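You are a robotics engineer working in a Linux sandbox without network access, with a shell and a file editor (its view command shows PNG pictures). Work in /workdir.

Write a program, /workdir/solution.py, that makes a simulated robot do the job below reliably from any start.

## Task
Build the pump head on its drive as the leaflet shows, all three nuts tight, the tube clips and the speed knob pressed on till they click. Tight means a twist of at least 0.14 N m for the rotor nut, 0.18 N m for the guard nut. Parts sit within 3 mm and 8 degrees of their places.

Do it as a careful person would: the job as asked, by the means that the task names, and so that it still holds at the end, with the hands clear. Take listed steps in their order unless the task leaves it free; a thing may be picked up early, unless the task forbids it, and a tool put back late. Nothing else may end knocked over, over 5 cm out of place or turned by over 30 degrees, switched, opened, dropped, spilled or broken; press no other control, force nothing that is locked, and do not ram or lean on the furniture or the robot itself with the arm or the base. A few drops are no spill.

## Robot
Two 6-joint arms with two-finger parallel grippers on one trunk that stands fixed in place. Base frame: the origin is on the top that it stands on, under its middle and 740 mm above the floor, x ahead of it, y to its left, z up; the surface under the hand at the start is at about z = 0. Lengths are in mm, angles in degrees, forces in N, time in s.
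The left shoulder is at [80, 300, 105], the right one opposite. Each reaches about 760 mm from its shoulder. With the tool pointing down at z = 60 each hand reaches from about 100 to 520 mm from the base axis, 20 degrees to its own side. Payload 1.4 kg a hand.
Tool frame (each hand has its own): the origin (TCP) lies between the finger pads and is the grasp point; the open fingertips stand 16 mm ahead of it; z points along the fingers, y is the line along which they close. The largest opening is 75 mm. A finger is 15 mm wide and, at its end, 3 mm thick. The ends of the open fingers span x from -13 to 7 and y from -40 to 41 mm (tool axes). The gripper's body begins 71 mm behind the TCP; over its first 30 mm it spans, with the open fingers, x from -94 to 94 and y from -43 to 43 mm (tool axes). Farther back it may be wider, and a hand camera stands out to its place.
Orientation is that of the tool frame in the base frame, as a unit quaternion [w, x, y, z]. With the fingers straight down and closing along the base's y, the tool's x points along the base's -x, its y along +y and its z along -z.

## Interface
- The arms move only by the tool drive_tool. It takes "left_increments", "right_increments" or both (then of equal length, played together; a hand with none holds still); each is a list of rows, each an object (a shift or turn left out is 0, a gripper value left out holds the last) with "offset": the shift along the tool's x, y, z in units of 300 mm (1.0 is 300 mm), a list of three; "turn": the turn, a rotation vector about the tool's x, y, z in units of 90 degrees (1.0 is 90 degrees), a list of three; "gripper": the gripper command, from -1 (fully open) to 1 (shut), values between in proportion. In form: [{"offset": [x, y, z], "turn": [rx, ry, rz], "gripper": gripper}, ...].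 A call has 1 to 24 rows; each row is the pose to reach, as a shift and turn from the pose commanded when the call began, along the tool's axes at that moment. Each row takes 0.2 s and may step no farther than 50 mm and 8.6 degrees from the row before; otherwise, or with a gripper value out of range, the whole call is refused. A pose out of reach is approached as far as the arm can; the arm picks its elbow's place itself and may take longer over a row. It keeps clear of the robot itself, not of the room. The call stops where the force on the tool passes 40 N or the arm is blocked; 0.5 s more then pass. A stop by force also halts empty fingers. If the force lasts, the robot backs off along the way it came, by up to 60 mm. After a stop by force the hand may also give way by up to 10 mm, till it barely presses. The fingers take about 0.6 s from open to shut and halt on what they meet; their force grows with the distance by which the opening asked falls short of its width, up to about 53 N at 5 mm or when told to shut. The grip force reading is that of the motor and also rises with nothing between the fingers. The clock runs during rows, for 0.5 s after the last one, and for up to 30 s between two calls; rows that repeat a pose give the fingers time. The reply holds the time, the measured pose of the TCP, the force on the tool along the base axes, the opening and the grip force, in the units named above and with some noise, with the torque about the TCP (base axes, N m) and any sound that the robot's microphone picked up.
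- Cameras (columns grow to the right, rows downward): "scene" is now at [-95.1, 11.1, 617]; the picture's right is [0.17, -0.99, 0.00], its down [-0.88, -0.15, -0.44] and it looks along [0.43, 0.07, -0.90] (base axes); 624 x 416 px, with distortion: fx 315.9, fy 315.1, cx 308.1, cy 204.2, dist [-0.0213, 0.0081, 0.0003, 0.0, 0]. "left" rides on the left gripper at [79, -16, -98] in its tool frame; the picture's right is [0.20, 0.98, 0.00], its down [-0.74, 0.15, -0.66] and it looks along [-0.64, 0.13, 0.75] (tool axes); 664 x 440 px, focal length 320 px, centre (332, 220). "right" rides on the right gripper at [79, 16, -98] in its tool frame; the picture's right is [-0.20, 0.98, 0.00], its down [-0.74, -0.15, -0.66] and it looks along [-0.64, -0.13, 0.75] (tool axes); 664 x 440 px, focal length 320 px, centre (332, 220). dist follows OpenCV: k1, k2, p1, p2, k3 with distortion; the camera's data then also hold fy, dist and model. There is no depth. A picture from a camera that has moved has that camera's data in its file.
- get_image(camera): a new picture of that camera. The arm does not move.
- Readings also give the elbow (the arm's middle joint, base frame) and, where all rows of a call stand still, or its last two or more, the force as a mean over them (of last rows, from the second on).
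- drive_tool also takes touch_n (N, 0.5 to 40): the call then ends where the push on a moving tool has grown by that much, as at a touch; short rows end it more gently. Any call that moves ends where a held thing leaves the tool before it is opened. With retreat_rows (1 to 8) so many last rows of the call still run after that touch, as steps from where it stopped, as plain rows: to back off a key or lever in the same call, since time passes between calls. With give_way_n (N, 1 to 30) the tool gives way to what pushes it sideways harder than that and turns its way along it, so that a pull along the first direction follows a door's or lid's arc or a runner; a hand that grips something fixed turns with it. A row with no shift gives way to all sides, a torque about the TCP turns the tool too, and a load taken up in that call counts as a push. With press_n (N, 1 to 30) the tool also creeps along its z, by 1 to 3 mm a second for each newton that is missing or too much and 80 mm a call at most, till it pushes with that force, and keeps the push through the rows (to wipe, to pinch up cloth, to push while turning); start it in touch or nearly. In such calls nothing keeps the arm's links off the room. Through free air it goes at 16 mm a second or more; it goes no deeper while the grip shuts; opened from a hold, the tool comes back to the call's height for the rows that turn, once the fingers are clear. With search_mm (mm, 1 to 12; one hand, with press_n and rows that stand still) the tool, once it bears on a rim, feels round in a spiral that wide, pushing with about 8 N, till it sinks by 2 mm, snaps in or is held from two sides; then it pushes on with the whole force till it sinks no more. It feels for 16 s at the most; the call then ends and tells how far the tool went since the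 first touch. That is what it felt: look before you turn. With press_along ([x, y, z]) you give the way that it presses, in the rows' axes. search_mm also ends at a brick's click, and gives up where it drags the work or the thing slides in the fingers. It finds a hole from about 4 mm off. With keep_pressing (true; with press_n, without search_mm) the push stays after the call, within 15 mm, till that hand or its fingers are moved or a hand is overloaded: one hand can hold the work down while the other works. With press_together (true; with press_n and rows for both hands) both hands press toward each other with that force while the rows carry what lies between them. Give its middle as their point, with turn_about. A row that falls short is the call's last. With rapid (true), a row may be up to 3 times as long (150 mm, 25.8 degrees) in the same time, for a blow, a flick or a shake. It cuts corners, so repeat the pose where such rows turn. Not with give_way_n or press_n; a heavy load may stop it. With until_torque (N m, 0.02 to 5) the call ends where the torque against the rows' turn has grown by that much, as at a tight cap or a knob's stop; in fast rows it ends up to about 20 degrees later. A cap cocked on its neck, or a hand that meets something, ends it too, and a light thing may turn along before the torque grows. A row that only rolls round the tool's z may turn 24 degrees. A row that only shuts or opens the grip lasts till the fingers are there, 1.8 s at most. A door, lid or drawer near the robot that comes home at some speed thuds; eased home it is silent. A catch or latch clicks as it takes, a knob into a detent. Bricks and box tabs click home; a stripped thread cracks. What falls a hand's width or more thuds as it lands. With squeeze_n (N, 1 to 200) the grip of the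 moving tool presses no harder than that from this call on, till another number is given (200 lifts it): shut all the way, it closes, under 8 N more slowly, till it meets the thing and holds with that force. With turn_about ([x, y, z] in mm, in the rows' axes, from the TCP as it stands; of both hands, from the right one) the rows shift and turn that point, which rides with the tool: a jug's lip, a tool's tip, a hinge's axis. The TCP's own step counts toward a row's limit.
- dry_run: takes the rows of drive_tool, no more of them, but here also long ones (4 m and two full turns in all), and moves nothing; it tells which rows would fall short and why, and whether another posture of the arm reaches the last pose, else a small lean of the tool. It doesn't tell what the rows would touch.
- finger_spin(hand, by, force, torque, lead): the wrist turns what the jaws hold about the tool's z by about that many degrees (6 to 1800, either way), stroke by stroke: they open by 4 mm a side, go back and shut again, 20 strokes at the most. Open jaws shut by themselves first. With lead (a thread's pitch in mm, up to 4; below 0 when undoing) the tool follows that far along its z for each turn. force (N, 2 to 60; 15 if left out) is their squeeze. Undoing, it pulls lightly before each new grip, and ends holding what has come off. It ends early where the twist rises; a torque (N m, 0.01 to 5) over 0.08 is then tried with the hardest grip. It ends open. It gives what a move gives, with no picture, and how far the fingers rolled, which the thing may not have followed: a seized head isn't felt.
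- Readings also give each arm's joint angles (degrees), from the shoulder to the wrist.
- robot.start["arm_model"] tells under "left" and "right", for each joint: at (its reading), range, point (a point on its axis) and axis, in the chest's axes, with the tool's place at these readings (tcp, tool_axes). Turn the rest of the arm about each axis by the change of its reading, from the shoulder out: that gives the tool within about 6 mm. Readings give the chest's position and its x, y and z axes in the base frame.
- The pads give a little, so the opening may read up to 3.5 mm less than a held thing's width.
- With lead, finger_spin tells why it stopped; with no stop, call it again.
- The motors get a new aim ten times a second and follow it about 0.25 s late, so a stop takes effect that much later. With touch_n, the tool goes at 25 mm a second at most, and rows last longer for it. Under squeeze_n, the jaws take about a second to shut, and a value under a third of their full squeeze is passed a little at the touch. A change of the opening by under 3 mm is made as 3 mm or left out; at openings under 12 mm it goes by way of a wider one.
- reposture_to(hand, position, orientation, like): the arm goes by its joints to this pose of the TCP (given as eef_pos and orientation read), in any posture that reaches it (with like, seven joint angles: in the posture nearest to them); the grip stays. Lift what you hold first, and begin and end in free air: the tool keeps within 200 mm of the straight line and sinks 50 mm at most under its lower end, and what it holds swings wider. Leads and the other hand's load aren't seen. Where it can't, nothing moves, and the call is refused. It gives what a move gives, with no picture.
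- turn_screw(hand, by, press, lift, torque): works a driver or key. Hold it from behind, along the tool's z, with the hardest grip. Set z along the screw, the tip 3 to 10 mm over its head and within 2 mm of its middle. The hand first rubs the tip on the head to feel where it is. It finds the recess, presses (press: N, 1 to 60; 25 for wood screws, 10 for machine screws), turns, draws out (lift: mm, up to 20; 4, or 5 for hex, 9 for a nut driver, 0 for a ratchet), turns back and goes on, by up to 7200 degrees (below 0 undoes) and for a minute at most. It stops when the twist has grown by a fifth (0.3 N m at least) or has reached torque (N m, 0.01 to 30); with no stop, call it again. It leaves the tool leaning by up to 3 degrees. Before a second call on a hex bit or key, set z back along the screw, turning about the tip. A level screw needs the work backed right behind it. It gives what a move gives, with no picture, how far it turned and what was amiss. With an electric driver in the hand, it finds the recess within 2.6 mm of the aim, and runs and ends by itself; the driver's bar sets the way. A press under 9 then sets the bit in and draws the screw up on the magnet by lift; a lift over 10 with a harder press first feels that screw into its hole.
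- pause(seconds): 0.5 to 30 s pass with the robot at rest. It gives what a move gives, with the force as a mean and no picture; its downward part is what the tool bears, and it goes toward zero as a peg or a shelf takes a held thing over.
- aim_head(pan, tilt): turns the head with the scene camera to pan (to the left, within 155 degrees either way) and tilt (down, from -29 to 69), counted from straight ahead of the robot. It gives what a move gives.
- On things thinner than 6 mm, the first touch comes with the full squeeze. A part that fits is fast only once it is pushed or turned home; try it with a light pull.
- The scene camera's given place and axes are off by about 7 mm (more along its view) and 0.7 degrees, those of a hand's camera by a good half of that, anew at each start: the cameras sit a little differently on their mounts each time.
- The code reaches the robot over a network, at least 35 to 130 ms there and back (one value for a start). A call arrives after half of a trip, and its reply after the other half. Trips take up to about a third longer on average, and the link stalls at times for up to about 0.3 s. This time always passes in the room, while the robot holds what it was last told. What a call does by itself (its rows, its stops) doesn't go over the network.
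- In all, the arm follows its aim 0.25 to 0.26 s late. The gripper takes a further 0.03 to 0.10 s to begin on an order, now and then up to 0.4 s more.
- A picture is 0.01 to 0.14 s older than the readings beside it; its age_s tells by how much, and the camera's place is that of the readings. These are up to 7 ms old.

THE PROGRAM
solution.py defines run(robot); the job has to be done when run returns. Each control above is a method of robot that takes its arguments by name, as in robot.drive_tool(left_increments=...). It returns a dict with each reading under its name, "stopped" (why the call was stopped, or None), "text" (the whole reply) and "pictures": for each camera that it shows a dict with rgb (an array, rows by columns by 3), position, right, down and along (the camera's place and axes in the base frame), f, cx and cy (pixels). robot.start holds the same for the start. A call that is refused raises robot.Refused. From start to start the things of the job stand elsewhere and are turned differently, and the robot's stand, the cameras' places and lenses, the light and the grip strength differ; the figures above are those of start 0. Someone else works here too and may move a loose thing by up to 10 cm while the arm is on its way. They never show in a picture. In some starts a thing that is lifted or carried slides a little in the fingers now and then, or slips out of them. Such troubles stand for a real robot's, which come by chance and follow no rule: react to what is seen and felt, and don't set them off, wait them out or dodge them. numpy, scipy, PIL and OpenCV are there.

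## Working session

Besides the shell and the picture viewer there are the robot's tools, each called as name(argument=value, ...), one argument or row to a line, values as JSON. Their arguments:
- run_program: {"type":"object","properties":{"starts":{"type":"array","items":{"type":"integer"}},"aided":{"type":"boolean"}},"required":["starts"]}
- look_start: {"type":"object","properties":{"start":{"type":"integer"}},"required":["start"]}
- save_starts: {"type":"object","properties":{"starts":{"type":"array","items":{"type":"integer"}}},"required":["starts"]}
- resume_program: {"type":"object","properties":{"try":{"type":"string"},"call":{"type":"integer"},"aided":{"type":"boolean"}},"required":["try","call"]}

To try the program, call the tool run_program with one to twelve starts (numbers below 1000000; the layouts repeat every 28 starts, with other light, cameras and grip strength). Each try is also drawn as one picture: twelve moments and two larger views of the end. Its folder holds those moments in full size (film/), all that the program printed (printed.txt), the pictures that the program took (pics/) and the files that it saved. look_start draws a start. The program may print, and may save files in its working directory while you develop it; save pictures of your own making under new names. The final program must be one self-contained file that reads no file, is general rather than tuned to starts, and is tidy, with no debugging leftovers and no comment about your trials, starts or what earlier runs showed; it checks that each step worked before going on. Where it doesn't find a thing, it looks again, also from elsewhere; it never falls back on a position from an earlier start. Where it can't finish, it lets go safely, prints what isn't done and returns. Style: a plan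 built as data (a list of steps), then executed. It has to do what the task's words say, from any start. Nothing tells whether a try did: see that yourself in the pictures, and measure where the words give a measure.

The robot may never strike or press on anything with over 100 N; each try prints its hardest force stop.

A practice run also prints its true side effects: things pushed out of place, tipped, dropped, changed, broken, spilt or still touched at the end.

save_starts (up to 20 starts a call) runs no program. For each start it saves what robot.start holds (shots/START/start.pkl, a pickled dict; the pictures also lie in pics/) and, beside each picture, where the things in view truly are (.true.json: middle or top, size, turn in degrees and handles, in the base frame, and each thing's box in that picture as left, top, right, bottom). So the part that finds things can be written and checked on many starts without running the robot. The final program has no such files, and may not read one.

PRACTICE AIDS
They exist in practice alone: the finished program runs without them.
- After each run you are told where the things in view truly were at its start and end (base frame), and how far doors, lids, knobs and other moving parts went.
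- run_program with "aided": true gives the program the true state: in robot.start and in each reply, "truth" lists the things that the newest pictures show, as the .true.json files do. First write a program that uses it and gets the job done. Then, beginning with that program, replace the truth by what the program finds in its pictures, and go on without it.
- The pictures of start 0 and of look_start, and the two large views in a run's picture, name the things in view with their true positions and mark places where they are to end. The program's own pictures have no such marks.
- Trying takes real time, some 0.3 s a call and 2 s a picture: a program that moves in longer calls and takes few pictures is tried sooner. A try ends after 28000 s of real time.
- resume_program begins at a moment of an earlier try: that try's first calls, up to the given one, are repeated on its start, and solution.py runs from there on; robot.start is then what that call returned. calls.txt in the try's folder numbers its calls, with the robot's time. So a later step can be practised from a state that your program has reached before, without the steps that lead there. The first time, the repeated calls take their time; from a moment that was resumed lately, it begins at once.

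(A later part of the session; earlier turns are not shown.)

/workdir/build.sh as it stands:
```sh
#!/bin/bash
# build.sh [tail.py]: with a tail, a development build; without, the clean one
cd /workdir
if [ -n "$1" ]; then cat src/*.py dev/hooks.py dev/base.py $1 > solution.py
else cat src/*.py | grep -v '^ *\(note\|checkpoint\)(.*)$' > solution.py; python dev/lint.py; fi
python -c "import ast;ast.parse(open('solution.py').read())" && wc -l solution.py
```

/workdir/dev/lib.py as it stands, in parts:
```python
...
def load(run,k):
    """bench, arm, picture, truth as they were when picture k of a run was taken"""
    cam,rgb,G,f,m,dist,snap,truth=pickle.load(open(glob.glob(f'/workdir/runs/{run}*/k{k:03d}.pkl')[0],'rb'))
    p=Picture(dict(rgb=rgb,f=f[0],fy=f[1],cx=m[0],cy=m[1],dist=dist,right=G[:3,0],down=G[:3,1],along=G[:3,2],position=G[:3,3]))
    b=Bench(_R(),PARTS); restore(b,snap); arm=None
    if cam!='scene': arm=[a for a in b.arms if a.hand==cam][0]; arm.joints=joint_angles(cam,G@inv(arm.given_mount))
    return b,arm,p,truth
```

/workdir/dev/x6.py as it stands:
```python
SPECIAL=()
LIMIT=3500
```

View /workdir/dev/v.png

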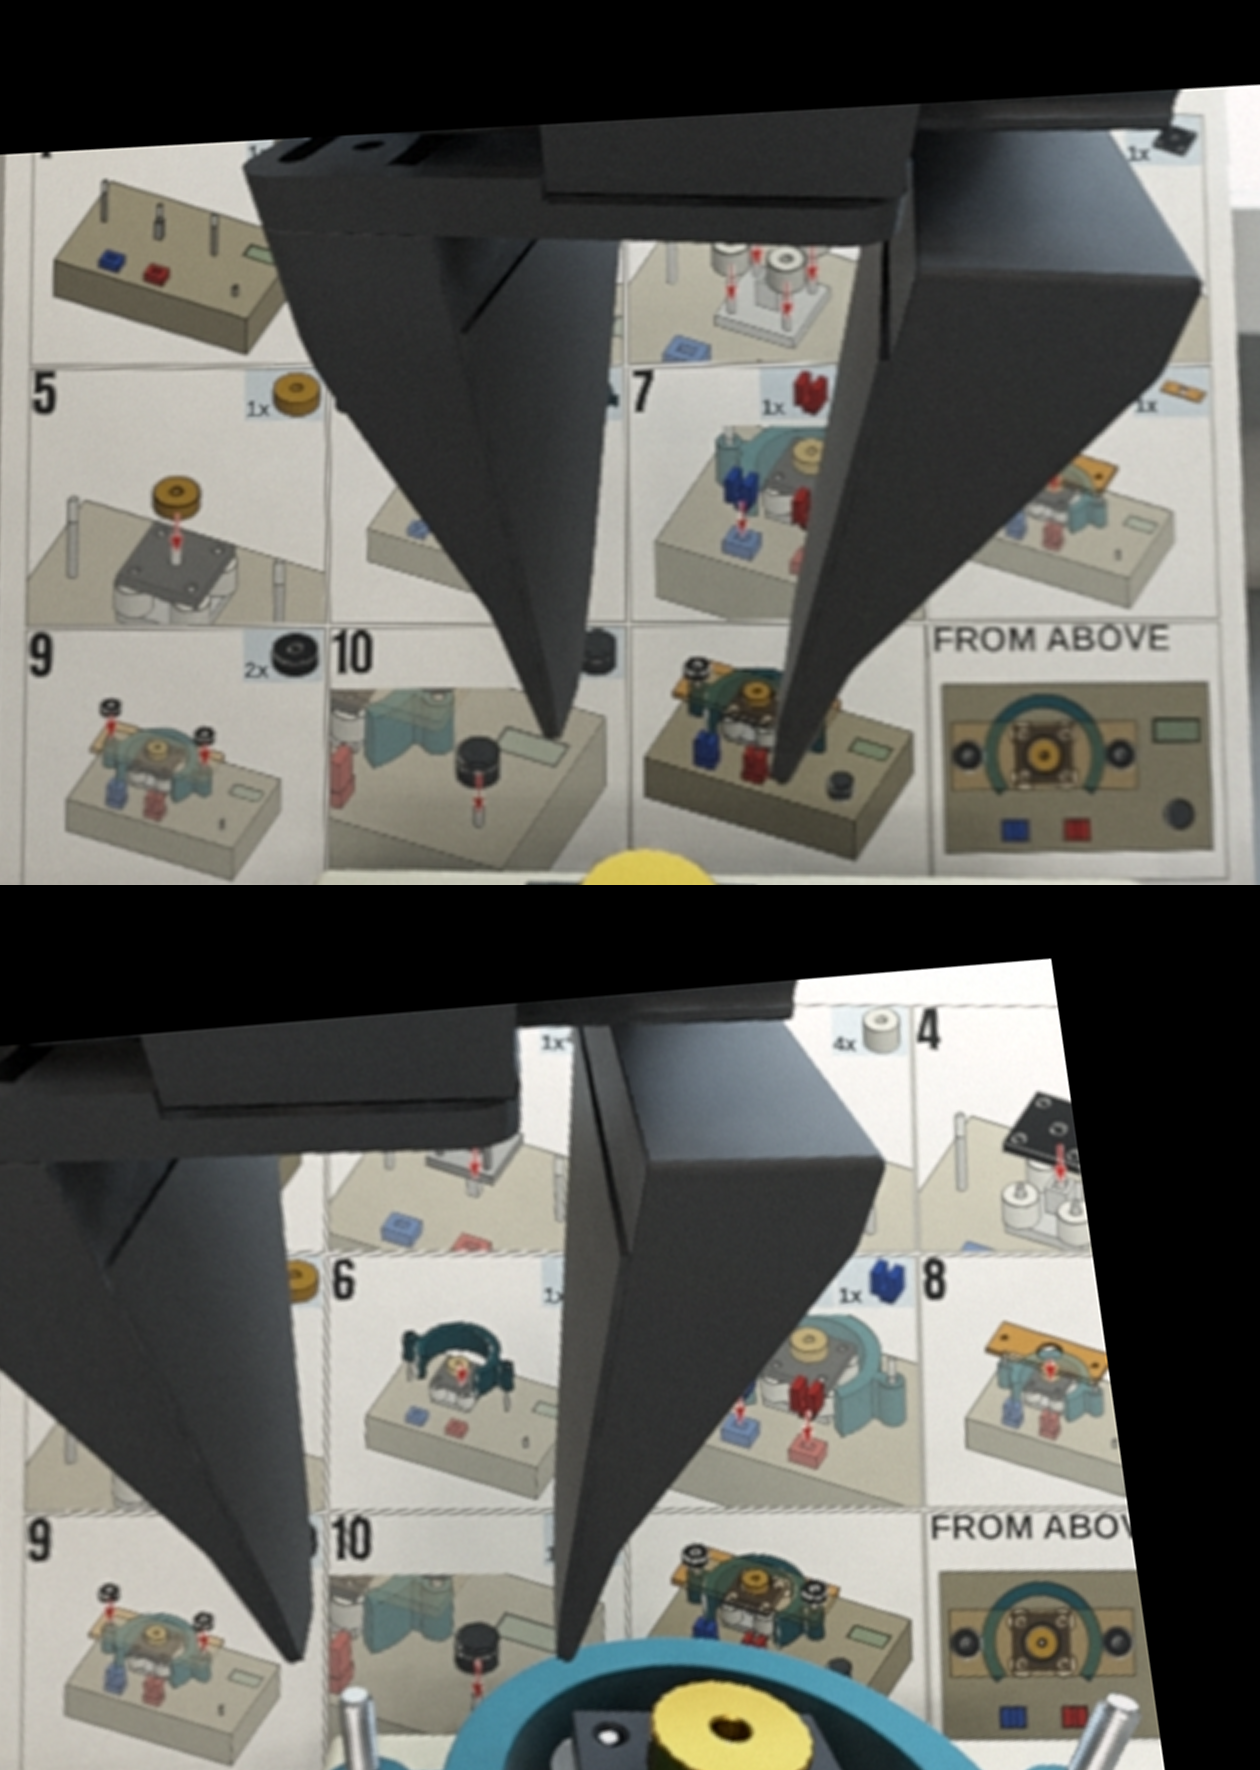

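```bash
cd /workdir/dev; cat t_slips.py; python t_slips.py 2>&1 | cut -c1-200 | tail -40
```

```text
from lib import *
import re
for d in sorted(glob.glob('/workdir/runs/0*')):
    if not os.path.exists(d+'/log.pkl'): continue
    N=open(d+'/notes.txt').read(); L=None
    for m in re.finditer(r'\[(\d+) t(\d+) p(\d+)\] SETBACK the (.*?) has slipped(.*)',N):
        L=L or pickle.load(open(d+'/log.pkl','rb')); i=int(m.group(1))-1; nm=m.group(4)
        while L[i][0]!='drive_tool': i-=1
        n,k,r=L[i]; h=[x for x in k if 'incr' in x][0].split('_')[0]
        j=i-1
        while h+'_eef_pos' not in L[j][2]: j-=1
        key=nm.split()[0] if 'nut' not in nm else nm[:9]
        def where(r): return [(t['centre'],t.get('tilt')) for t in r.get('truth') or [] if key in t['name'] and (key not in('rotor','guard') or t['name'] in('pump rotor','rotor guard'))]
        a,c=where(L[j][2]),where(L[i+2][2]); mv=[x for x in c if all(norm(np.subtract(x[0],y[0]))>3 for y in a)]
        print(d[-12:],nm,m.group(5)[:8],(r['stopped'] or '')[:18],'of',len(k[h+'_increments']),'from',np.round(L[j][2][h+'_eef_pos']),'F',L[j][2][h+'_finger_force'],'to',np.round(r[h+'_eef_pos']),'->',mv)
016_start168 roller 4   of 4 from [370.  14.  78.] F 15.7 to [372.  12. 123.] -> []
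016_start168 red clip  out of  stopped in row 8 ( of 23 from [223. -94.  60.] F 25.9 to [183. -89.  50.] -> [([221.0, -72.0, 8.0], 90)]
016_start173 guard nut 2  out of  stopped in row 17  of 24 from [ 394. -372.   63.] F 15.9 to [ 366. -144.  137.] -> [([366.0, -216.0, 27.0], 90)]
016_start179 rotor nut   of 4 from [93. 83. 27.] F 19.1 to [95. 86. 68.] -> [([103.0, 98.0, 53.0], 90)]
016_start179 guard nut 1  out of  stopped in row 10  of 17 from [112. -82.  67.] F 19.5 to [337.  43. 135.] -> [([243.0, -35.0, 8.0], 180)]
018_start168 plate  out of  stopped in row 10  of 11 from [144. 208.  74.] F 26.9 to [361.  17. 161.] -> [([266.0, 3.0, 43.0], 90)]
019_start189 guard  out of  stopped in row 4 ( of 4 from [237. 116.  24.] F 37.5 to [235. 117.  65.] -> []
019_start240 blue clip  out of  stopped in row 4 ( of 14 from [ 376. -180.   56.] F 24.2 to [ 411. -172.  137.] -> [([361.0, -166.0, 8.0], 90)]
019_start240 guard  out of  stopped in row 5 ( of 8 from [217.   9.  63.] F 38.4 to [237.   4. 143.] -> [([225.0, 16.0, 14.0], 0)]
019_start241 red clip  out of  stopped in row 8 ( of 18 from [ 165. -164.   63.] F 23.4 to [ 181. -156.   71.] -> [([170.0, -161.0, 8.0], 90)]
019_start241 guard  out of  stopped in row 4 ( of 4 from [212.  53.  23.] F 34.9 to [211.  55.  64.] -> [([205.0, 56.0, 14.0], 0)]
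019_start249 rotor nut  out of  stopped in row 8 ( of 14 from [ 229. -374.   66.] F 16.0 to [ 370. -247.  150.] -> [([294.0, -381.0, 8.0], 180)]
019_start249 red clip  out of  stopped in row 15  of 24 from [281.  -8. 178.] F 23.0 to [ 352. -342.  137.] -> [([727.0, -339.0, 8.0], 90)]
020_start309 plate  out of  stopped in row 6 ( of 14 from [295. 380.  58.] F 28.8 to [416. 240. 158.] -> [([383.0, 309.0, 4.0], 0)]
020_start309 blue clip  out of  stopped in row 14  of 14 from [458. -84.  57.] F 23.4 to [149. -90.  64.] -> [([176.0, -75.0, 8.0], 90)]
020_start310 guard nut 2  out of  stopped in row 5 ( of 9 from [ 270. -288.   60.] F 17.7 to [ 362. -148.  131.] -> [([327.0, -232.0, 22.0], 0)]
020_start321 rotor nut  out of  stopped in row 4 ( of 4 from [186. -14.  20.] F 15.8 to [187. -14.  62.] -> [([178.0, -43.0, 13.0], 90)]
020_start321 track  out of  stopped in row 8 ( of 16 from [561. 335.  74.] F 39.9 to [525. 248. 223.] -> [([505.0, 167.0, 20.0], 178)]
020_start327 rotor  out of  stopped in row 4 ( of 4 from [323. 240.  17.] F 30.3 to [322. 239.  59.] -> []
020_start327 roller 2  out of  stopped in row 11  of 18 from [ 295. -302.   62.] F 18.5 to [433.  39. 242.] -> [([461.0, 6.0, 10.0], 90)]
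020_start333 plate  out of  stopped in row 4 ( of 4 from [418. 422.  22.] F 27.5 to [417. 420.  61.] -> []
020_start333 rotor nut  out of  stopped in row 5 ( of 14 from [ 231. -376.   67.] F 17.3 to [ 290. -345.  127.] -> [([180.0, -353.0, 8.0], 180)]
```

```bash
cd /workdir/dev; cat > t_yaw.py <<'E'
import pickle,glob,sys,numpy as np
w=lambda a,p:(a+p/2)%p-p/2
for d in sorted(glob.glob('/workdir/runs/0[12][0289]*')):
    try: L=pickle.load(open(d+'/log.pkl','rb'))
    except Exception: continue
    last={}
    for n,k,r in L:
        for t in r.get('truth') or []: last[t['name']]=t
    D=last['pump drive']['yaw']
    print(d[-7:],[int(w(last[n]['yaw']-D,p)) if last[n]['centre'][2]>60 else None for n,p in (('pump rotor',90),('rotor plate',90),('tube track',360),('rotor guard',180),('blue tube clip',180),('red tube clip',180))],end=' | ')
E
python t_yaw.py
```

```text
tart168 [-3, -3, -1, -1, -1, -1] | tart171 [-1, -1, -1, 0, -1, -1] | tart176 [-3, -3, -1, -1, 0, -1] | tart189 [None, None, None, None, None, None] | tart198 [-4, -4, 0, 0, 1, -1] | tart202 [-2, -2, 0, 0, 3, -2] | tart205 [0, 0, 0, 0, 0, -1] | tart206 [0, 0, 0, 0, -2, -1] | tart210 [-2, -1, 0, 0, -1, 0] | tart216 [3, 3, 0, 0, 1, 1] | tart219 [2, 3, 0, 0, 0, 0] | tart222 [-2, -2, 0, 0, 0, 0] | tart189 [0, 0, 0, 0, -1, 0] | tart225 [-2, -2, 0, None, -1, -16] | tart227 [0, 0, 0, 0, -1, 0] | tart228 [-1, -1, 0, -1, 0, -3] | tart239 [-3, -4, 0, 0, 1, -2] | tart240 [0, 0, 0, 0, -1, -1] | tart241 [-1, -1, 0, -1, 0, -1] | tart245 [0, 0, 0, 0, -1, 1] | tart246 [-2, -2, 0, 0, 0, 0] | tart248 [0, 0, 0, 0, -1, -1] | tart249 [0, 0, 0, None, -1, None] | tart251 [-1, -1, 0, 0, 0, 0] | tart308 [-2, -2, 0, 0, -1, -1] | tart309 [-1, -1, -1, -1, 0, 0] | tart310 [-4, -4, 0, 0, 0, 0] | tart313 [-1, 0, 0, 0, 0, -1] | tart314 [-1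, -1, 0, 0, 0, -1] | tart315 [0, -1, 0, 0, -1, 0] | tart319 [-2, -2, 0, 0, 0, 0] | tart320 [-1, -1, 0, 0, 1, -1] | tart321 [0, 0, -180, 0, -1, -1] | tart326 [-1, -2, 0, 0, 0, 0] | tart327 [-1, -1, 0, 0, 1, -1] | tart333 [0, 0, 0, 0, -1, 0] | 
```

```bash
cd /workdir; rm -rf runs/016_*/o*.jpg runs/018_*/o*.jpg; ./build.sh dev/x6.py; cat dev/world.py dev/t_chain.py
```

```text
2817 solution.py
from fake import *
N={'pump drive':'drive','pump rotor':'rotor','rotor plate':'plate','roller':'roller','rotor nut':'brass nut','guard nut':'black nut','tube track':'track','rotor guard':'guard','speed knob':'knob','blue tube clip':'blue clip','red tube clip':'red clip'}
W=pickle.load(open('/workdir/dev/world.pkl','rb'))
def world(n,flip=0):
    b=Bench(FakeRobot(n),PARTS); w=W[n]
    for a in b.arms: a.joints=parked(a); a.command=tool_pose(a.hand,a.joints)
    for k,v in w['fix'].items():
        if k!='drive': b.named(k).put(v if (n,k)!=(15,'leaflet') else shift(505,150,0)@rot_z(-6),np.ones(6))
    for t in w['T']:
        if t['name'] not in N: continue
        th=next(x for x in b.things if x.kind is KINDS[N[t['name']]] and not x.known)
        tilt=t['tilt']; turn=np.eye(4)
        if tilt>10:
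            if 'clip' in th.name: turn=rot_z(180*flip)@(rot_x(180) if tilt>150 else rot_x(90) if t['foot_top_z'][1]-t['foot_top_z'][0]<18.5 else rot_y(90))
            else: turn=rot_z(180*flip)@rot_y(tilt)
        st=resting(th.shape,turn); z=t['centre'][2]-apply(st,th.shape.centre)[2]
        if th.name=='drive' or abs(z)<3: z=0
        th.put(shift(*t['centre'][:2],z)@rot_z(t['yaw'])@st,np.ones(6)); th.seen_close=True
        if th.name=='guard': b.stand=th.pose
    return b
def seat_of(b,s): return Seat(b.named(s.parent),s.pose,s.entry)
def mount(b,s): b.named(s.part).put(s.pose,np.ones(6),b.named(s.parent))
from world import *
import lib; lib.note=print
def chain(n,name):
    b=world(n)
    for s in PLAN:
        if s.part==name: break
        mount(b,s)
    t=b.named(name); end=seat_site(seat_of(b,s)); print('==',n,name)
    for _ in range(5):
        leg=next_leg(b,t,end)
        if leg is None: print('none'); return
        g=t.kind.grasps[leg.grasp]; P=skewed(t,leg.skew)@leg.take.turn@g.pose; Q=leg.site.pose@leg.put.turn@g.pose@rot_y(-leg.put.lean)
        wt=lambda P: (round(np.degrees(np.arctan2(-P[2,0],-P[2,2]))),leg.arm.solve(P).round().astype(int).tolist())
        print(' ',leg.arm.hand,g[1:],'skew',leg.skew,'take',wt(P),round(leg.take.cost),leg.take.gap,'put',wt(Q),round(leg.put.cost),'lean',leg.put.lean,leg.site.pose[:3,3].round(),leg.site.pose[2,:3].round())
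        if leg.site is end: return
        t.put(leg.site.pose,np.ones(6))
for a in sys.argv[1:]: n,name=a.split(':'); chain(int(n),name.replace('_',' '))
```

run_program(
  starts=[348,349,350,351,352,353,355,356,357,358,360,363],
  aided=true,
)

```text
start 348: the program ran to its end; ended at 1671 s after 1094 calls; force stops 0; side effects: none; picture: runs/022_start348/film.png
truly, at the start (base frame, mm): pump drive middle [363.0, 32.0, 57.0], turned -85.0 degrees; pump rotor middle [175.0, 262.0, 17.0], turned 100.0 degrees; rotor plate middle [94.0, 22.0, 4.0], turned 22.0 degrees; tube track middle [543.0, 302.0, 19.0], turned -100.0 degrees; rotor guard middle [209.0, -9.0, 14.0], turned -80.0 degrees; roller middle [250.0, -393.0, 9.0], turned 30.0 degrees; roller middle [217.0, -152.0, 9.0], turned -49.0 degrees; roller middle [261.0, -167.0, 9.0], turned 4.0 degrees; roller middle [425.0, -367.0, 9.0], turned 26.0 degrees; rotor nut middle [356.0, -359.0, 13.0], turned 3.0 degrees; guard nut middle [237.0, -286.0, 8.0], turned -104.0 degrees; guard nut middle [264.0, -124.0, 8.0], turned -76.0 degrees; blue tube clip middle [351.0, -121.0, 8.0], turned 77.0 degrees; red tube clip middle [101.0, -99.0, 8.0], turned -85.0 degrees; speed knob middle [362.0, -249.0, 24.0], turned 175.0 degrees; peg board middle [385.0, -275.0, 11.0], turned -90.0 degrees
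truly, at the end (base frame, mm): pump drive middle [364.0, 32.0, 57.0], turned -85.0 degrees; pump rotor middle [371.0, 60.0, 72.0], turned 2.0 degrees; rotor plate middle [372.0, 60.0, 86.0], turned 3.0 degrees; tube track middle [380.0, 60.0, 74.0], turned -85.0 degrees; rotor guard middle [371.0, 60.0, 96.0], turned -85.0 degrees; roller middle [353.0, 77.0, 72.0], turned 6.0 degrees; roller middle [354.0, 42.0, 72.0], turned -108.0 degrees; rotor nut middle [371.0, 60.0, 99.0], turned 57.0 degrees; guard nut middle [366.0, 124.0, 108.0], turned 163.0 degrees; guard nut middle [377.0, -4.0, 108.0], turned -27.0 degrees; blue tube clip middle [307.0, 81.0, 72.0], turned 95.0 degrees; red tube clip middle [312.0, 29.0, 72.0], turned 95.0 degrees; speed knob middle [331.0, -56.0, 65.0], turned 89.0 degrees; collection tube middle [309.0, -465.0, 42.0], turned -90.0 degrees; collection tube middle [347.0, -465.0, 42.0], turned -90.0 degrees; collection tube middle [385.0, -465.0, 42.0], turned -90.0 degrees
rotor: done
roller 1: done
roller 2: done
roller 3: done
roller 4: done
plate: the robot's own body is in the arm's way
plate: done
rotor nut: done
track: done
blue clip: done
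red clip: done
guard: done
guard nut 1: done
guard nut 2: done
knob: done
The pump head is built.

start 349: the program ran to its end; ended at 1789 s after 1143 calls; force stops 0; side effects: none; picture: runs/022_start349/film.png
truly, at the start (base frame, mm): pump drive middle [355.0, -50.0, 57.0], turned 93.0 degrees; pump rotor middle [369.0, 168.0, 17.0], turned -99.0 degrees; rotor plate middle [182.0, 132.0, 4.0], turned -108.0 degrees; tube track middle [515.0, 300.0, 19.0], turned 46.0 degrees; rotor guard middle [232.0, -20.0, 14.0], turned -90.0 degrees; roller middle [190.0, -75.0, 9.0], turned -110.0 degrees; roller middle [181.0, 61.0, 9.0], turned -140.0 degrees; roller middle [400.0, -194.0, 9.0], turned 14.0 degrees; roller middle [197.0, -257.0, 9.0], turned 102.0 degrees; rotor nut middle [184.0, -20.0, 8.0], turned -76.0 degrees; guard nut middle [418.0, -353.0, 12.0], turned 124.0 degrees; guard nut middle [254.0, -228.0, 8.0], turned -96.0 degrees; blue tube clip middle [293.0, -396.0, 8.0], turned 158.0 degrees; red tube clip middle [556.0, -334.0, 8.0], turned -177.0 degrees; speed knob middle [279.0, -316.0, 13.0], turned 114.0 degrees; peg board middle [385.0, -275.0, 11.0], turned -90.0 degrees
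truly, at the end (base frame, mm): pump drive middle [355.0, -50.0, 57.0], turned 93.0 degrees; rotor plate middle [347.0, -78.0, 86.0], turned -177.0 degrees; tube track middle [337.0, -78.0, 74.0], turned 93.0 degrees; rotor guard middle [347.0, -78.0, 96.0], turned -87.0 degrees; rotor nut middle [346.0, -78.0, 99.0], turned 144.0 degrees; guard nut middle [343.0, -14.0, 108.0], turned 149.0 degrees; guard nut middle [350.0, -142.0, 108.0], turned -65.0 degrees; blue tube clip middle [410.0, -100.0, 72.0], turned -88.0 degrees; red tube clip middle [407.0, -49.0, 72.0], turned 92.0 degrees; speed knob middle [391.0, 37.0, 65.0], turned -95.0 degrees; collection tube middle [309.0, -465.0, 42.0], turned -90.0 degrees; collection tube middle [347.0, -465.0, 42.0], turned -90.0 degrees; collection tube middle [385.0, -465.0, 42.0], turned -90.0 degrees; tube holder middle [385.0, -465.0, 17.0], turned -90.0 degrees; collection tube middle [423.0, -465.0, 42.0], turned -90.0 degrees; blue connector middle [297.0, 649.0, 7.0], turned -6.0 degrees
rotor: done
roller 1: done
roller 2: done
roller 3: done
roller 4: done
plate: done
rotor nut: done
track: done
blue clip: the arm fell short of a pose
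blue clip: done
red clip: done
guard: done
guard nut 1: done
guard nut 2: done
knob: done
The pump head is built.

start 350: the program ran to its end; ended at 1781 s after 1175 calls; force stops 0; side effects: none; picture: runs/022_start350/film.png
truly, at the start (base frame, mm): pump drive middle [365.0, -27.0, 57.0], turned -90.0 degrees; pump rotor middle [243.0, 136.0, 17.0], turned 9.0 degrees; rotor plate middle [369.0, 161.0, 4.0], turned -70.0 degrees; tube track middle [475.0, 342.0, 19.0], turned 126.0 degrees; rotor guard middle [225.0, 1.0, 14.0], turned -94.0 degrees; roller middle [199.0, -253.0, 9.0], turned -157.0 degrees; roller middle [277.0, -48.0, 9.0], turned -153.0 degrees; roller middle [233.0, -202.0, 9.0], turned 174.0 degrees; roller middle [475.0, -152.0, 9.0], turned -112.0 degrees; rotor nut middle [214.0, -332.0, 8.0], turned 98.0 degrees; guard nut middle [204.0, -150.0, 8.0], turned 106.0 degrees; guard nut middle [533.0, -323.0, 8.0], turned 145.0 degrees; blue tube clip middle [416.0, -165.0, 8.0], turned -38.0 degrees; red tube clip middle [478.0, -397.0, 8.0], turned 126.0 degrees; speed knob middle [325.0, -369.0, 10.0], turned -121.0 degrees; peg board middle [385.0, -275.0, 11.0], turned -90.0 degrees
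truly, at the end (base frame, mm): pump drive middle [365.0, -28.0, 57.0], turned -90.0 degrees; pump rotor middle [375.0, 0.0, 72.0], turned 93.0 degrees; rotor plate middle [375.0, 0.0, 86.0], turned -177.0 degrees; tube track middle [384.0, -1.0, 74.0], turned -90.0 degrees; rotor guard middle [375.0, -1.0, 96.0], turned -90.0 degrees; roller middle [357.0, 16.0, 72.0], turned -48.0 degrees; roller middle [358.0, -19.0, 72.0], turned -110.0 degrees; roller middle [394.0, -17.0, 72.0], turned 161.0 degrees; rotor nut middle [375.0, 0.0, 99.0], turned -98.0 degrees; guard nut middle [375.0, -64.0, 108.0], turned 137.0 degrees; guard nut middle [375.0, 64.0, 108.0], turned 63.0 degrees; blue tube clip middle [313.0, 26.0, 72.0], turned 88.0 degrees; red tube clip middle [313.0, -26.0, 72.0], turned 91.0 degrees; speed knob middle [325.0, -112.0, 65.0], turned 73.0 degrees; collection tube middle [309.0, -465.0, 42.0], turned -90.0 degrees; collection tube middle [347.0, -465.0, 42.0], turned -90.0 degrees
rotor: done
roller 1: done
roller 2: the robot's own body is in the arm's way
roller 2: done
roller 3: done
roller 4: the fingers have not closed on the roller 4
roller 4: done
plate: done
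rotor nut: done
track: done
blue clip: the arm fell short of a pose
blue clip: done
red clip: done
guard: done
guard nut 1: done
guard nut 2: done
knob: the arm fell short of a pose
knob: done
The pump head is built.

start 351: the program ran to its end; ended at 1774 s after 1129 calls; force stops 0; side effects: none; picture: runs/022_start351/film.png
truly, at the start (base frame, mm): pump drive middle [373.0, 81.0, 57.0], turned -101.0 degrees; pump rotor middle [160.0, 234.0, 17.0], turned 106.0 degrees; rotor plate middle [122.0, 78.0, 4.0], turned 102.0 degrees; tube track middle [326.0, 393.0, 19.0], turned -106.0 degrees; rotor guard middle [225.0, 102.0, 14.0], turned -92.0 degrees; roller middle [461.0, -284.0, 9.0], turned -65.0 degrees; roller middle [208.0, -185.0, 9.0], turned 140.0 degrees; roller middle [260.0, -155.0, 9.0], turned -174.0 degrees; roller middle [321.0, -305.0, 9.0], turned 65.0 degrees; rotor nut middle [391.0, -299.0, 8.0], turned -117.0 degrees; guard nut middle [232.0, -263.0, 8.0], turned 15.0 degrees; guard nut middle [225.0, -88.0, 8.0], turned -134.0 degrees; blue tube clip middle [539.0, -185.0, 8.0], turned 52.0 degrees; red tube clip middle [106.0, -20.0, 8.0], turned 74.0 degrees; speed knob middle [379.0, -204.0, 24.0], turned 168.0 degrees; collection tube middle [385.0, -365.0, 42.0], turned -90.0 degrees
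truly, at the end (base frame, mm): pump drive middle [374.0, 81.0, 57.0], turned -101.0 degrees; pump rotor middle [388.0, 106.0, 72.0], turned 169.0 degrees; rotor plate middle [388.0, 106.0, 86.0], turned 169.0 degrees; tube track middle [397.0, 104.0, 74.0], turned -101.0 degrees; rotor guard middle [389.0, 106.0, 96.0], turned -101.0 degrees; roller middle [375.0, 127.0, 72.0], turned -62.0 degrees; roller middle [367.0, 92.0, 72.0], turned -97.0 degrees; rotor nut middle [388.0, 106.0, 99.0], turned -5.0 degrees; guard nut middle [400.0, 169.0, 108.0], turned -59.0 degrees; guard nut middle [377.0, 43.0, 108.0], turned -161.0 degrees; blue tube clip middle [332.0, 143.0, 72.0], turned 79.0 degrees; red tube clip middle [323.0, 92.0, 72.0], turned 78.0 degrees; speed knob middle [319.0, 5.0, 65.0], turned -173.0 degrees; collection tube middle [309.0, -365.0, 42.0], turned -90.0 degrees; manifold lid middle [243.0, -590.0, 15.0], turned -90.0 degrees; collection tube middle [347.0, -365.0, 42.0], turned -90.0 degrees
rotor: done
roller 1: done
roller 2: done
roller 3: the roller 3 has slipped out of the fingers
roller 3: done
roller 4: done
plate: done
rotor nut: done
track: done
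blue clip: the blue clip has slipped out of the fingers
blue clip: the robot's own body is in the arm's way
blue clip: the robot's own body is in the arm's way
blue clip: done
red clip: done
guard: done
guard nut 1: done
guard nut 2: done
knob: done
The pump head is built.

start 352: the program ran to its end; ended at 1692 s after 1091 calls; force stops 0; side effects: none; picture: runs/022_start352/film.png
truly, at the start (base frame, mm): pump drive middle [365.0, -27.0, 57.0], turned -90.0 degrees; pump rotor middle [404.0, 327.0, 17.0], turned 122.0 degrees; rotor plate middle [220.0, 143.0, 4.0], turned 24.0 degrees; tube track middle [398.0, 204.0, 19.0], turned 166.0 degrees; rotor guard middle [224.0, 16.0, 14.0], turned -91.0 degrees; roller middle [161.0, -170.0, 9.0], turned -97.0 degrees; roller middle [159.0, 9.0, 9.0], turned -45.0 degrees; roller middle [235.0, -292.0, 9.0], turned 103.0 degrees; roller middle [319.0, -255.0, 23.0], turned 55.0 degrees; rotor nut middle [513.0, -272.0, 8.0], turned -166.0 degrees; guard nut middle [261.0, -138.0, 8.0], turned -117.0 degrees; guard nut middle [252.0, -389.0, 8.0], turned 38.0 degrees; blue tube clip middle [377.0, -169.0, 8.0], turned -35.0 degrees; red tube clip middle [175.0, -242.0, 8.0], turned -98.0 degrees; speed knob middle [418.0, -340.0, 24.0], turned -23.0 degrees; peg board middle [385.0, -275.0, 11.0], turned -90.0 degrees
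truly, at the end (base frame, mm): pump drive middle [365.0, -27.0, 57.0], turned -90.0 degrees; pump rotor middle [375.0, 0.0, 72.0], turned 89.0 degrees; rotor plate middle [375.0, 0.0, 86.0], turned -1.0 degrees; tube track middle [383.0, 0.0, 74.0], turned -90.0 degrees; rotor guard middle [375.0, 0.0, 96.0], turned -90.0 degrees; roller middle [358.0, 17.0, 72.0], turned 73.0 degrees; roller middle [357.0, -18.0, 72.0], turned 24.0 degrees; rotor nut middle [375.0, 0.0, 99.0], turned -140.0 degrees; guard nut middle [375.0, -64.0, 108.0], turned -139.0 degrees; guard nut middle [375.0, 64.0, 108.0], turned 77.0 degrees; blue tube clip middle [313.0, 26.0, 72.0], turned 90.0 degrees; red tube clip middle [313.0, -26.0, 72.0], turned 89.0 degrees; speed knob middle [325.0, -112.0, 65.0], turned -158.0 degrees; collection tube middle [309.0, -465.0, 42.0], turned -90.0 degrees; collection tube middle [347.0, -465.0, 42.0], turned -90.0 degrees; collection tube middle [385.0, -465.0, 42.0], turned -90.0 degrees
rotor: done
roller 1: done
roller 2: done
roller 3: done
roller 4: the robot's own body is in the arm's way
roller 4: done
plate: done
rotor nut: done
track: done
blue clip: done
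red clip: done
guard: done
guard nut 1: done
guard nut 2: done
knob: done
The pump head is built.

start 353: the program ran to its end; ended at 1791 s after 1141 calls; force stops 0; side effects: none; picture: runs/022_start353/film.png
truly, at the start (base frame, mm): pump drive middle [396.0, 110.0, 57.0], turned -80.0 degrees; pump rotor middle [317.0, 504.0, 17.0], turned -22.0 degrees; rotor plate middle [228.0, 359.0, 4.0], turned 103.0 degrees; tube track middle [527.0, 416.0, 19.0], turned -24.0 degrees; rotor guard middle [210.0, 52.0, 14.0], turned -92.0 degrees; roller middle [288.0, 85.0, 9.0], turned -7.0 degrees; roller middle [214.0, 48.0, 13.0], turned 113.0 degrees; roller middle [276.0, -87.0, 9.0], turned -153.0 degrees; roller middle [473.0, -268.0, 10.0], turned -1.0 degrees; rotor nut middle [347.0, -280.0, 8.0], turned -13.0 degrees; guard nut middle [405.0, -261.0, 8.0], turned 114.0 degrees; guard nut middle [212.0, -224.0, 8.0], turned -40.0 degrees; blue tube clip middle [579.0, -177.0, 8.0], turned 13.0 degrees; red tube clip middle [158.0, -157.0, 8.0], turned -107.0 degrees; speed knob middle [232.0, -161.0, 10.0], turned 104.0 degrees; collection tube middle [385.0, -365.0, 42.0], turned -90.0 degrees
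truly, at the end (base frame, mm): pump drive middle [396.0, 110.0, 57.0], turned -81.0 degrees; pump rotor middle [402.0, 138.0, 72.0], turned 9.0 degrees; rotor plate middle [402.0, 138.0, 86.0], turned 9.0 degrees; tube track middle [410.0, 139.0, 74.0], turned -81.0 degrees; rotor guard middle [402.0, 137.0, 98.0], turned -81.0 degrees; roller middle [387.0, 118.0, 72.0], turned 31.0 degrees; roller middle [381.0, 153.0, 72.0], turned 170.0 degrees; rotor nut middle [402.0, 138.0, 99.0], turned 23.0 degrees; guard nut middle [412.0, 75.0, 108.0], turned -12.0 degrees; guard nut middle [391.0, 202.0, 108.0], turned -73.0 degrees; blue tube clip middle [336.0, 154.0, 72.0], turned 99.0 degrees; red tube clip middle [345.0, 103.0, 72.0], turned 99.0 degrees; speed knob middle [371.0, 20.0, 65.0], turned 23.0 degrees; collection tube middle [309.0, -365.0, 42.0], turned -90.0 degrees; collection tube middle [347.0, -365.0, 42.0], turned -90.0 degrees; manifold lid middle [243.0, -590.0, 15.0], turned -90.0 degrees
rotor: done
roller 1: done
roller 2: done
roller 3: done
roller 4: the fingers came down on something near the roller 4
roller 4: done
plate: done
rotor nut: done
track: done
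blue clip: done
red clip: done
guard: done
guard nut 1: done
guard nut 2: done
knob: done
The pump head is built.

start 355: the program ran to its end; ended at 1743 s after 1178 calls; force stops 0; side effects: none; picture: runs/022_start355/film.png
truly, at the start (base frame, mm): pump drive middle [365.0, 73.0, 57.0], turned -90.0 degrees; pump rotor middle [325.0, 241.0, 17.0], turned -119.0 degrees; rotor plate middle [171.0, 228.0, 4.0], turned -63.0 degrees; tube track middle [348.0, 385.0, 19.0], turned -125.0 degrees; rotor guard middle [241.0, 73.0, 14.0], turned -91.0 degrees; roller middle [300.0, -303.0, 9.0], turned 139.0 degrees; roller middle [149.0, 68.0, 9.0], turned -23.0 degrees; roller middle [471.0, 32.0, 9.0], turned -164.0 degrees; roller middle [367.0, -116.0, 23.0], turned -2.0 degrees; rotor nut middle [208.0, -161.0, 8.0], turned -109.0 degrees; guard nut middle [514.0, -230.0, 8.0], turned -47.0 degrees; guard nut middle [252.0, -40.0, 8.0], turned -55.0 degrees; blue tube clip middle [181.0, -41.0, 8.0], turned -8.0 degrees; red tube clip middle [358.0, -288.0, 8.0], turned 3.0 degrees; speed knob middle [295.0, -85.0, 13.0], turned 179.0 degrees; collection tube middle [385.0, -365.0, 42.0], turned -90.0 degrees
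truly, at the end (base frame, mm): pump drive middle [365.0, 73.0, 57.0], turned -90.0 degrees; pump rotor middle [375.0, 100.0, 72.0], turned -179.0 degrees; rotor plate middle [374.0, 100.0, 86.0], turned -89.0 degrees; tube track middle [383.0, 99.0, 74.0], turned -90.0 degrees; rotor guard middle [374.0, 100.0, 96.0], turned -90.0 degrees; roller middle [357.0, 82.0, 72.0], turned 38.0 degrees; roller middle [357.0, 117.0, 72.0], turned 25.0 degrees; rotor nut middle [375.0, 100.0, 99.0], turned 23.0 degrees; guard nut middle [375.0, 36.0, 108.0], turned 6.0 degrees; guard nut middle [375.0, 164.0, 108.0], turned 7.0 degrees; blue tube clip middle [313.0, 126.0, 72.0], turned 89.0 degrees; red tube clip middle [313.0, 74.0, 72.0], turned 90.0 degrees; speed knob middle [325.0, -12.0, 65.0], turned 69.0 degrees; collection tube middle [309.0, -365.0, 42.0], turned -90.0 degrees; collection tube middle [347.0, -365.0, 42.0], turned -90.0 degrees; manifold lid middle [243.0, -590.0, 15.0], turned -90.0 degrees
rotor: done
roller 1: done
roller 2: done
roller 3: done
roller 4: done
plate: done
rotor nut: the rotor nut has slipped out of the fingers
rotor nut: done
track: done
blue clip: done
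red clip: done
guard: done
guard nut 1: done
guard nut 2: the guard nut 2 has slipped out of the fingers
guard nut 2: the guard nut 2 has slipped out of the fingers
guard nut 2: done
knob: done
The pump head is built.

start 356: the program ran to its end; ended at 1573 s after 1073 calls; force stops 0; side effects: none; picture: runs/022_start356/film.png
truly, at the start (base frame, mm): pump drive middle [366.0, -46.0, 57.0], turned -90.0 degrees; pump rotor middle [315.0, 207.0, 17.0], turned -178.0 degrees; rotor plate middle [421.0, 125.0, 4.0], turned -94.0 degrees; tube track middle [378.0, 330.0, 19.0], turned -30.0 degrees; rotor guard middle [221.0, -39.0, 14.0], turned -102.0 degrees; roller middle [258.0, -252.0, 10.0], turned -98.0 degrees; roller middle [256.0, 87.0, 9.0], turned 15.0 degrees; roller middle [541.0, -295.0, 9.0], turned 20.0 degrees; roller middle [231.0, -337.0, 9.0], turned -119.0 degrees; rotor nut middle [173.0, -156.0, 8.0], turned -11.0 degrees; guard nut middle [139.0, -16.0, 8.0], turned -127.0 degrees; guard nut middle [413.0, -389.0, 8.0], turned -174.0 degrees; blue tube clip middle [470.0, -141.0, 8.0], turned 94.0 degrees; red tube clip middle [232.0, -265.0, 8.0], turned 177.0 degrees; speed knob middle [184.0, -232.0, 10.0], turned 97.0 degrees; peg board middle [385.0, -275.0, 11.0], turned -90.0 degrees
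truly, at the end (base frame, mm): pump drive middle [366.0, -46.0, 57.0], turned -90.0 degrees; pump rotor middle [376.0, -18.0, 72.0], turned -179.0 degrees; rotor plate middle [376.0, -19.0, 86.0], turned -89.0 degrees; tube track middle [384.0, -18.0, 74.0], turned -90.0 degrees; rotor guard middle [376.0, -18.0, 96.0], turned -90.0 degrees; roller middle [359.0, -36.0, 72.0], turned -7.0 degrees; roller middle [358.0, -1.0, 72.0], turned 109.0 degrees; rotor nut middle [376.0, -18.0, 99.0], turned 77.0 degrees; guard nut middle [376.0, -82.0, 108.0], turned 99.0 degrees; guard nut middle [375.0, 46.0, 108.0], turned 160.0 degrees; blue tube clip middle [313.0, 8.0, 72.0], turned 90.0 degrees; red tube clip middle [314.0, -44.0, 72.0], turned 90.0 degrees; speed knob middle [326.0, -130.0, 65.0], turned -69.0 degrees; collection tube middle [309.0, -465.0, 42.0], turned -90.0 degrees; collection tube middle [347.0, -465.0, 42.0], turned -90.0 degrees; collection tube middle [385.0, -465.0, 42.0], turned -90.0 degrees
rotor: done
roller 1: done
roller 2: the roller 2 has slipped out of the fingers
roller 2: done
roller 3: done
roller 4: done
plate: done
rotor nut: done
track: done
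blue clip: done
red clip: done
guard: done
guard nut 1: done
guard nut 2: done
knob: done
The pump head is built.

start 357: the program ran to its end; ended at 1676 s after 1060 calls; force stops 1, the hardest at 40 N; side effects: none; picture: runs/022_start357/film.png
truly, at the start (base frame, mm): pump drive middle [384.0, 140.0, 57.0], turned 74.0 degrees; pump rotor middle [168.0, 321.0, 17.0], turned 98.0 degrees; tube track middle [483.0, 398.0, 19.0], turned -25.0 degrees; rotor guard middle [236.0, 125.0, 14.0], turned -90.0 degrees; roller middle [362.0, -175.0, 23.0], turned 64.0 degrees; roller middle [288.0, -306.0, 9.0], turned -56.0 degrees; roller middle [465.0, -262.0, 10.0], turned -3.0 degrees; roller middle [335.0, -96.0, 9.0], turned -164.0 degrees; rotor nut middle [245.0, -24.0, 8.0], turned 126.0 degrees; guard nut middle [206.0, -126.0, 8.0], turned -38.0 degrees; guard nut middle [411.0, -276.0, 8.0], turned 18.0 degrees; blue tube clip middle [612.0, -179.0, 8.0], turned -54.0 degrees; red tube clip middle [247.0, -209.0, 8.0], turned -38.0 degrees; speed knob middle [519.0, -245.0, 10.0], turned 134.0 degrees; collection tube middle [385.0, -365.0, 42.0], turned -90.0 degrees; collection tube middle [423.0, -365.0, 42.0], turned -90.0 degrees
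truly, at the end (base frame, mm): pump drive middle [384.0, 140.0, 57.0], turned 74.0 degrees; rotor plate middle [367.0, 116.0, 86.0], turned -110.0 degrees; tube track middle [358.0, 118.0, 74.0], turned 74.0 degrees; rotor guard middle [367.0, 116.0, 96.0], turned -106.0 degrees; roller middle [356.0, 139.0, 72.0], turned -153.0 degrees; rotor nut middle [367.0, 116.0, 99.0], turned 96.0 degrees; guard nut middle [349.0, 55.0, 108.0], turned -103.0 degrees; guard nut middle [384.0, 178.0, 108.0], turned 4.0 degrees; blue tube clip middle [419.0, 74.0, 72.0], turned 74.0 degrees; red tube clip middle [433.0, 124.0, 72.0], turned 74.0 degrees; speed knob middle [445.0, 210.0, 65.0], turned -29.0 degrees; collection tube middle [309.0, -365.0, 42.0], turned -90.0 degrees; collection tube middle [347.0, -365.0, 42.0], turned -90.0 degrees; manifold lid middle [243.0, -590.0, 15.0], turned -90.0 degrees; collection tube middle [385.0, -365.0, 42.0], turned -90.0 degrees; tube holder middle [385.0, -365.0, 17.0], turned -90.0 degrees
rotor: done
roller 1: done
roller 2: done
roller 3: done
roller 4: done
plate: done
rotor nut: done
track: done
blue clip: done
red clip: done
guard: done
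guard nut 1: done
guard nut 2: done
knob: done
The pump head is built.

start 358: the program ran to its end; ended at 1511 s after 1010 calls; force stops 0; side effects: none; picture: runs/022_start358/film.png
truly, at the start (base frame, mm): pump drive middle [376.0, 74.0, 57.0], turned -74.0 degrees; pump rotor middle [235.0, 279.0, 17.0], turned 25.0 degrees; rotor plate middle [228.0, 358.0, 4.0], turned -173.0 degrees; tube track middle [505.0, 395.0, 19.0], turned -152.0 degrees; rotor guard middle [204.0, 127.0, 14.0], turned -77.0 degrees; roller middle [152.0, 8.0, 9.0], turned 53.0 degrees; roller middle [235.0, -160.0, 9.0], turned -133.0 degrees; roller middle [277.0, -158.0, 9.0], turned -156.0 degrees; roller middle [424.0, -191.0, 23.0], turned 38.0 degrees; rotor nut middle [230.0, -57.0, 8.0], turned 14.0 degrees; guard nut middle [229.0, -230.0, 8.0], turned -116.0 degrees; guard nut middle [518.0, -204.0, 8.0], turned 24.0 degrees; blue tube clip middle [326.0, -295.0, 8.0], turned -97.0 degrees; red tube clip middle [160.0, -216.0, 8.0], turned 26.0 degrees; speed knob middle [216.0, -108.0, 10.0], turned 102.0 degrees; collection tube middle [385.0, -365.0, 42.0], turned -90.0 degrees
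truly, at the end (base frame, mm): pump drive middle [376.0, 74.0, 57.0], turned -74.0 degrees; pump rotor middle [378.0, 103.0, 72.0], turned 14.0 degrees; rotor plate middle [377.0, 102.0, 86.0], turned 14.0 degrees; tube track middle [386.0, 105.0, 74.0], turned -74.0 degrees; rotor guard middle [378.0, 102.0, 96.0], turned -74.0 degrees; roller middle [365.0, 81.0, 72.0], turned -7.0 degrees; roller middle [356.0, 115.0, 72.0], turned 157.0 degrees; rotor nut middle [378.0, 103.0, 99.0], turned 76.0 degrees; guard nut middle [360.0, 164.0, 108.0], turned -164.0 degrees; guard nut middle [395.0, 41.0, 108.0], turned -5.0 degrees; blue tube clip middle [311.0, 111.0, 72.0], turned 107.0 degrees; red tube clip middle [325.0, 61.0, 72.0], turned 105.0 degrees; speed knob middle [360.0, -19.0, 65.0], turned 119.0 degrees; collection tube middle [309.0, -365.0, 42.0], turned -90.0 degrees; manifold lid middle [243.0, -590.0, 15.0], turned -90.0 degrees; collection tube middle [347.0, -365.0, 42.0], turned -90.0 degrees
rotor: done
roller 1: done
roller 2: done
roller 3: done
roller 4: done
plate: done
rotor nut: done
track: done
blue clip: done
red clip: done
guard: done
guard nut 1: done
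guard nut 2: done
knob: done
The pump head is built.

start 360: the program ran to its end; ended at 1529 s after 1058 calls; force stops 0; side effects: none; picture: runs/022_start360/film.png
truly, at the start (base frame, mm): pump drive middle [365.0, 73.0, 57.0], turned -90.0 degrees; pump rotor middle [176.0, 218.0, 17.0], turned -108.0 degrees; tube track middle [340.0, 278.0, 19.0], turned 173.0 degrees; rotor guard middle [241.0, 82.0, 14.0], turned -86.0 degrees; roller middle [509.0, -237.0, 9.0], turned 134.0 degrees; roller middle [352.0, -67.0, 9.0], turned -150.0 degrees; roller middle [177.0, 55.0, 9.0], turned -29.0 degrees; roller middle [213.0, -135.0, 9.0], turned -135.0 degrees; rotor nut middle [425.0, -222.0, 22.0], turned 49.0 degrees; guard nut middle [258.0, -292.0, 8.0], turned 56.0 degrees; guard nut middle [165.0, -59.0, 8.0], turned -123.0 degrees; blue tube clip middle [276.0, -210.0, 8.0], turned -94.0 degrees; red tube clip middle [130.0, -163.0, 8.0], turned -170.0 degrees; speed knob middle [242.0, -41.0, 10.0], turned 157.0 degrees; collection tube middle [385.0, -365.0, 42.0], turned -90.0 degrees; collection tube middle [423.0, -365.0, 42.0], turned -90.0 degrees
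truly, at the end (base frame, mm): pump drive middle [365.0, 73.0, 57.0], turned -90.0 degrees; pump rotor middle [375.0, 100.0, 72.0], turned 0.0 degrees; rotor plate middle [375.0, 100.0, 86.0], turned -91.0 degrees; tube track middle [383.0, 100.0, 74.0], turned -90.0 degrees; rotor guard middle [375.0, 99.0, 96.0], turned -90.0 degrees; roller middle [357.0, 82.0, 72.0], turned -29.0 degrees; roller middle [357.0, 117.0, 72.0], turned -123.0 degrees; rotor nut middle [375.0, 100.0, 99.0], turned 63.0 degrees; guard nut middle [375.0, 164.0, 108.0], turned 7.0 degrees; guard nut middle [375.0, 36.0, 108.0], turned 160.0 degrees; blue tube clip middle [313.0, 126.0, 72.0], turned 90.0 degrees; red tube clip middle [313.0, 74.0, 72.0], turned 88.0 degrees; speed knob middle [325.0, -12.0, 65.0], turned 141.0 degrees; collection tube middle [309.0, -365.0, 42.0], turned -90.0 degrees; collection tube middle [347.0, -365.0, 42.0], turned -90.0 degrees; manifold lid middle [243.0, -590.0, 15.0], turned -90.0 degrees
rotor: done
roller 1: done
roller 2: done
roller 3: done
roller 4: done
plate: done
rotor nut: done
track: done
blue clip: done
red clip: done
guard: done
guard nut 1: done
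guard nut 2: done
knob: done
The pump head is built.

start 363: the program ran to its end; ended at 1721 s after 1113 calls; force stops 0; side effects: none; picture: runs/022_start363/film.png
truly, at the start (base frame, mm): pump drive middle [365.0, 73.0, 57.0], turned -90.0 degrees; pump rotor middle [367.0, 267.0, 17.0], turned 15.0 degrees; rotor plate middle [266.0, 262.0, 4.0], turned -147.0 degrees; tube track middle [375.0, 404.0, 19.0], turned 96.0 degrees; rotor guard middle [232.0, 85.0, 14.0], turned -91.0 degrees; roller middle [250.0, -252.0, 9.0], turned -143.0 degrees; roller middle [263.0, -79.0, 9.0], turned -33.0 degrees; roller middle [467.0, 191.0, 9.0], turned 0.0 degrees; roller middle [478.0, 21.0, 9.0], turned 177.0 degrees; rotor nut middle [466.0, 109.0, 8.0], turned 13.0 degrees; guard nut middle [212.0, -47.0, 8.0], turned -153.0 degrees; guard nut middle [412.0, -200.0, 22.0], turned -102.0 degrees; blue tube clip middle [361.0, -286.0, 8.0], turned 63.0 degrees; red tube clip middle [98.0, 20.0, 8.0], turned 128.0 degrees; speed knob middle [216.0, -163.0, 10.0], turned 115.0 degrees; collection tube middle [385.0, -365.0, 42.0], turned -90.0 degrees
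truly, at the end (base frame, mm): pump drive middle [365.0, 73.0, 57.0], turned -90.0 degrees; pump rotor middle [375.0, 100.0, 72.0], turned 90.0 degrees; rotor plate middle [375.0, 100.0, 86.0], turned -179.0 degrees; tube track middle [383.0, 100.0, 74.0], turned -90.0 degrees; rotor guard middle [374.0, 100.0, 96.0], turned -90.0 degrees; roller middle [357.0, 117.0, 72.0], turned -113.0 degrees; roller middle [357.0, 82.0, 72.0], turned -8.0 degrees; rotor nut middle [375.0, 100.0, 99.0], turned -63.0 degrees; guard nut middle [375.0, 164.0, 108.0], turned 126.0 degrees; guard nut middle [375.0, 36.0, 108.0], turned 137.0 degrees; blue tube clip middle [313.0, 126.0, 72.0], turned 89.0 degrees; red tube clip middle [313.0, 74.0, 72.0], turned 90.0 degrees; speed knob middle [325.0, -12.0, 65.0], turned -157.0 degrees; collection tube middle [309.0, -365.0, 42.0], turned -90.0 degrees; collection tube middle [347.0, -365.0, 42.0], turned -90.0 degrees; manifold lid middle [243.0, -590.0, 15.0], turned -90.0 degrees
rotor: done
roller 1: done
roller 2: done
roller 3: done
roller 4: the roller 4 has moved
roller 4: done
plate: done
rotor nut: done
track: the track has slipped out of the fingers
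track: done
blue clip: done
red clip: the red clip has slipped out of the fingers
red clip: done
guard: done
guard nut 1: done
guard nut 2: done
knob: done
The pump head is built.
```

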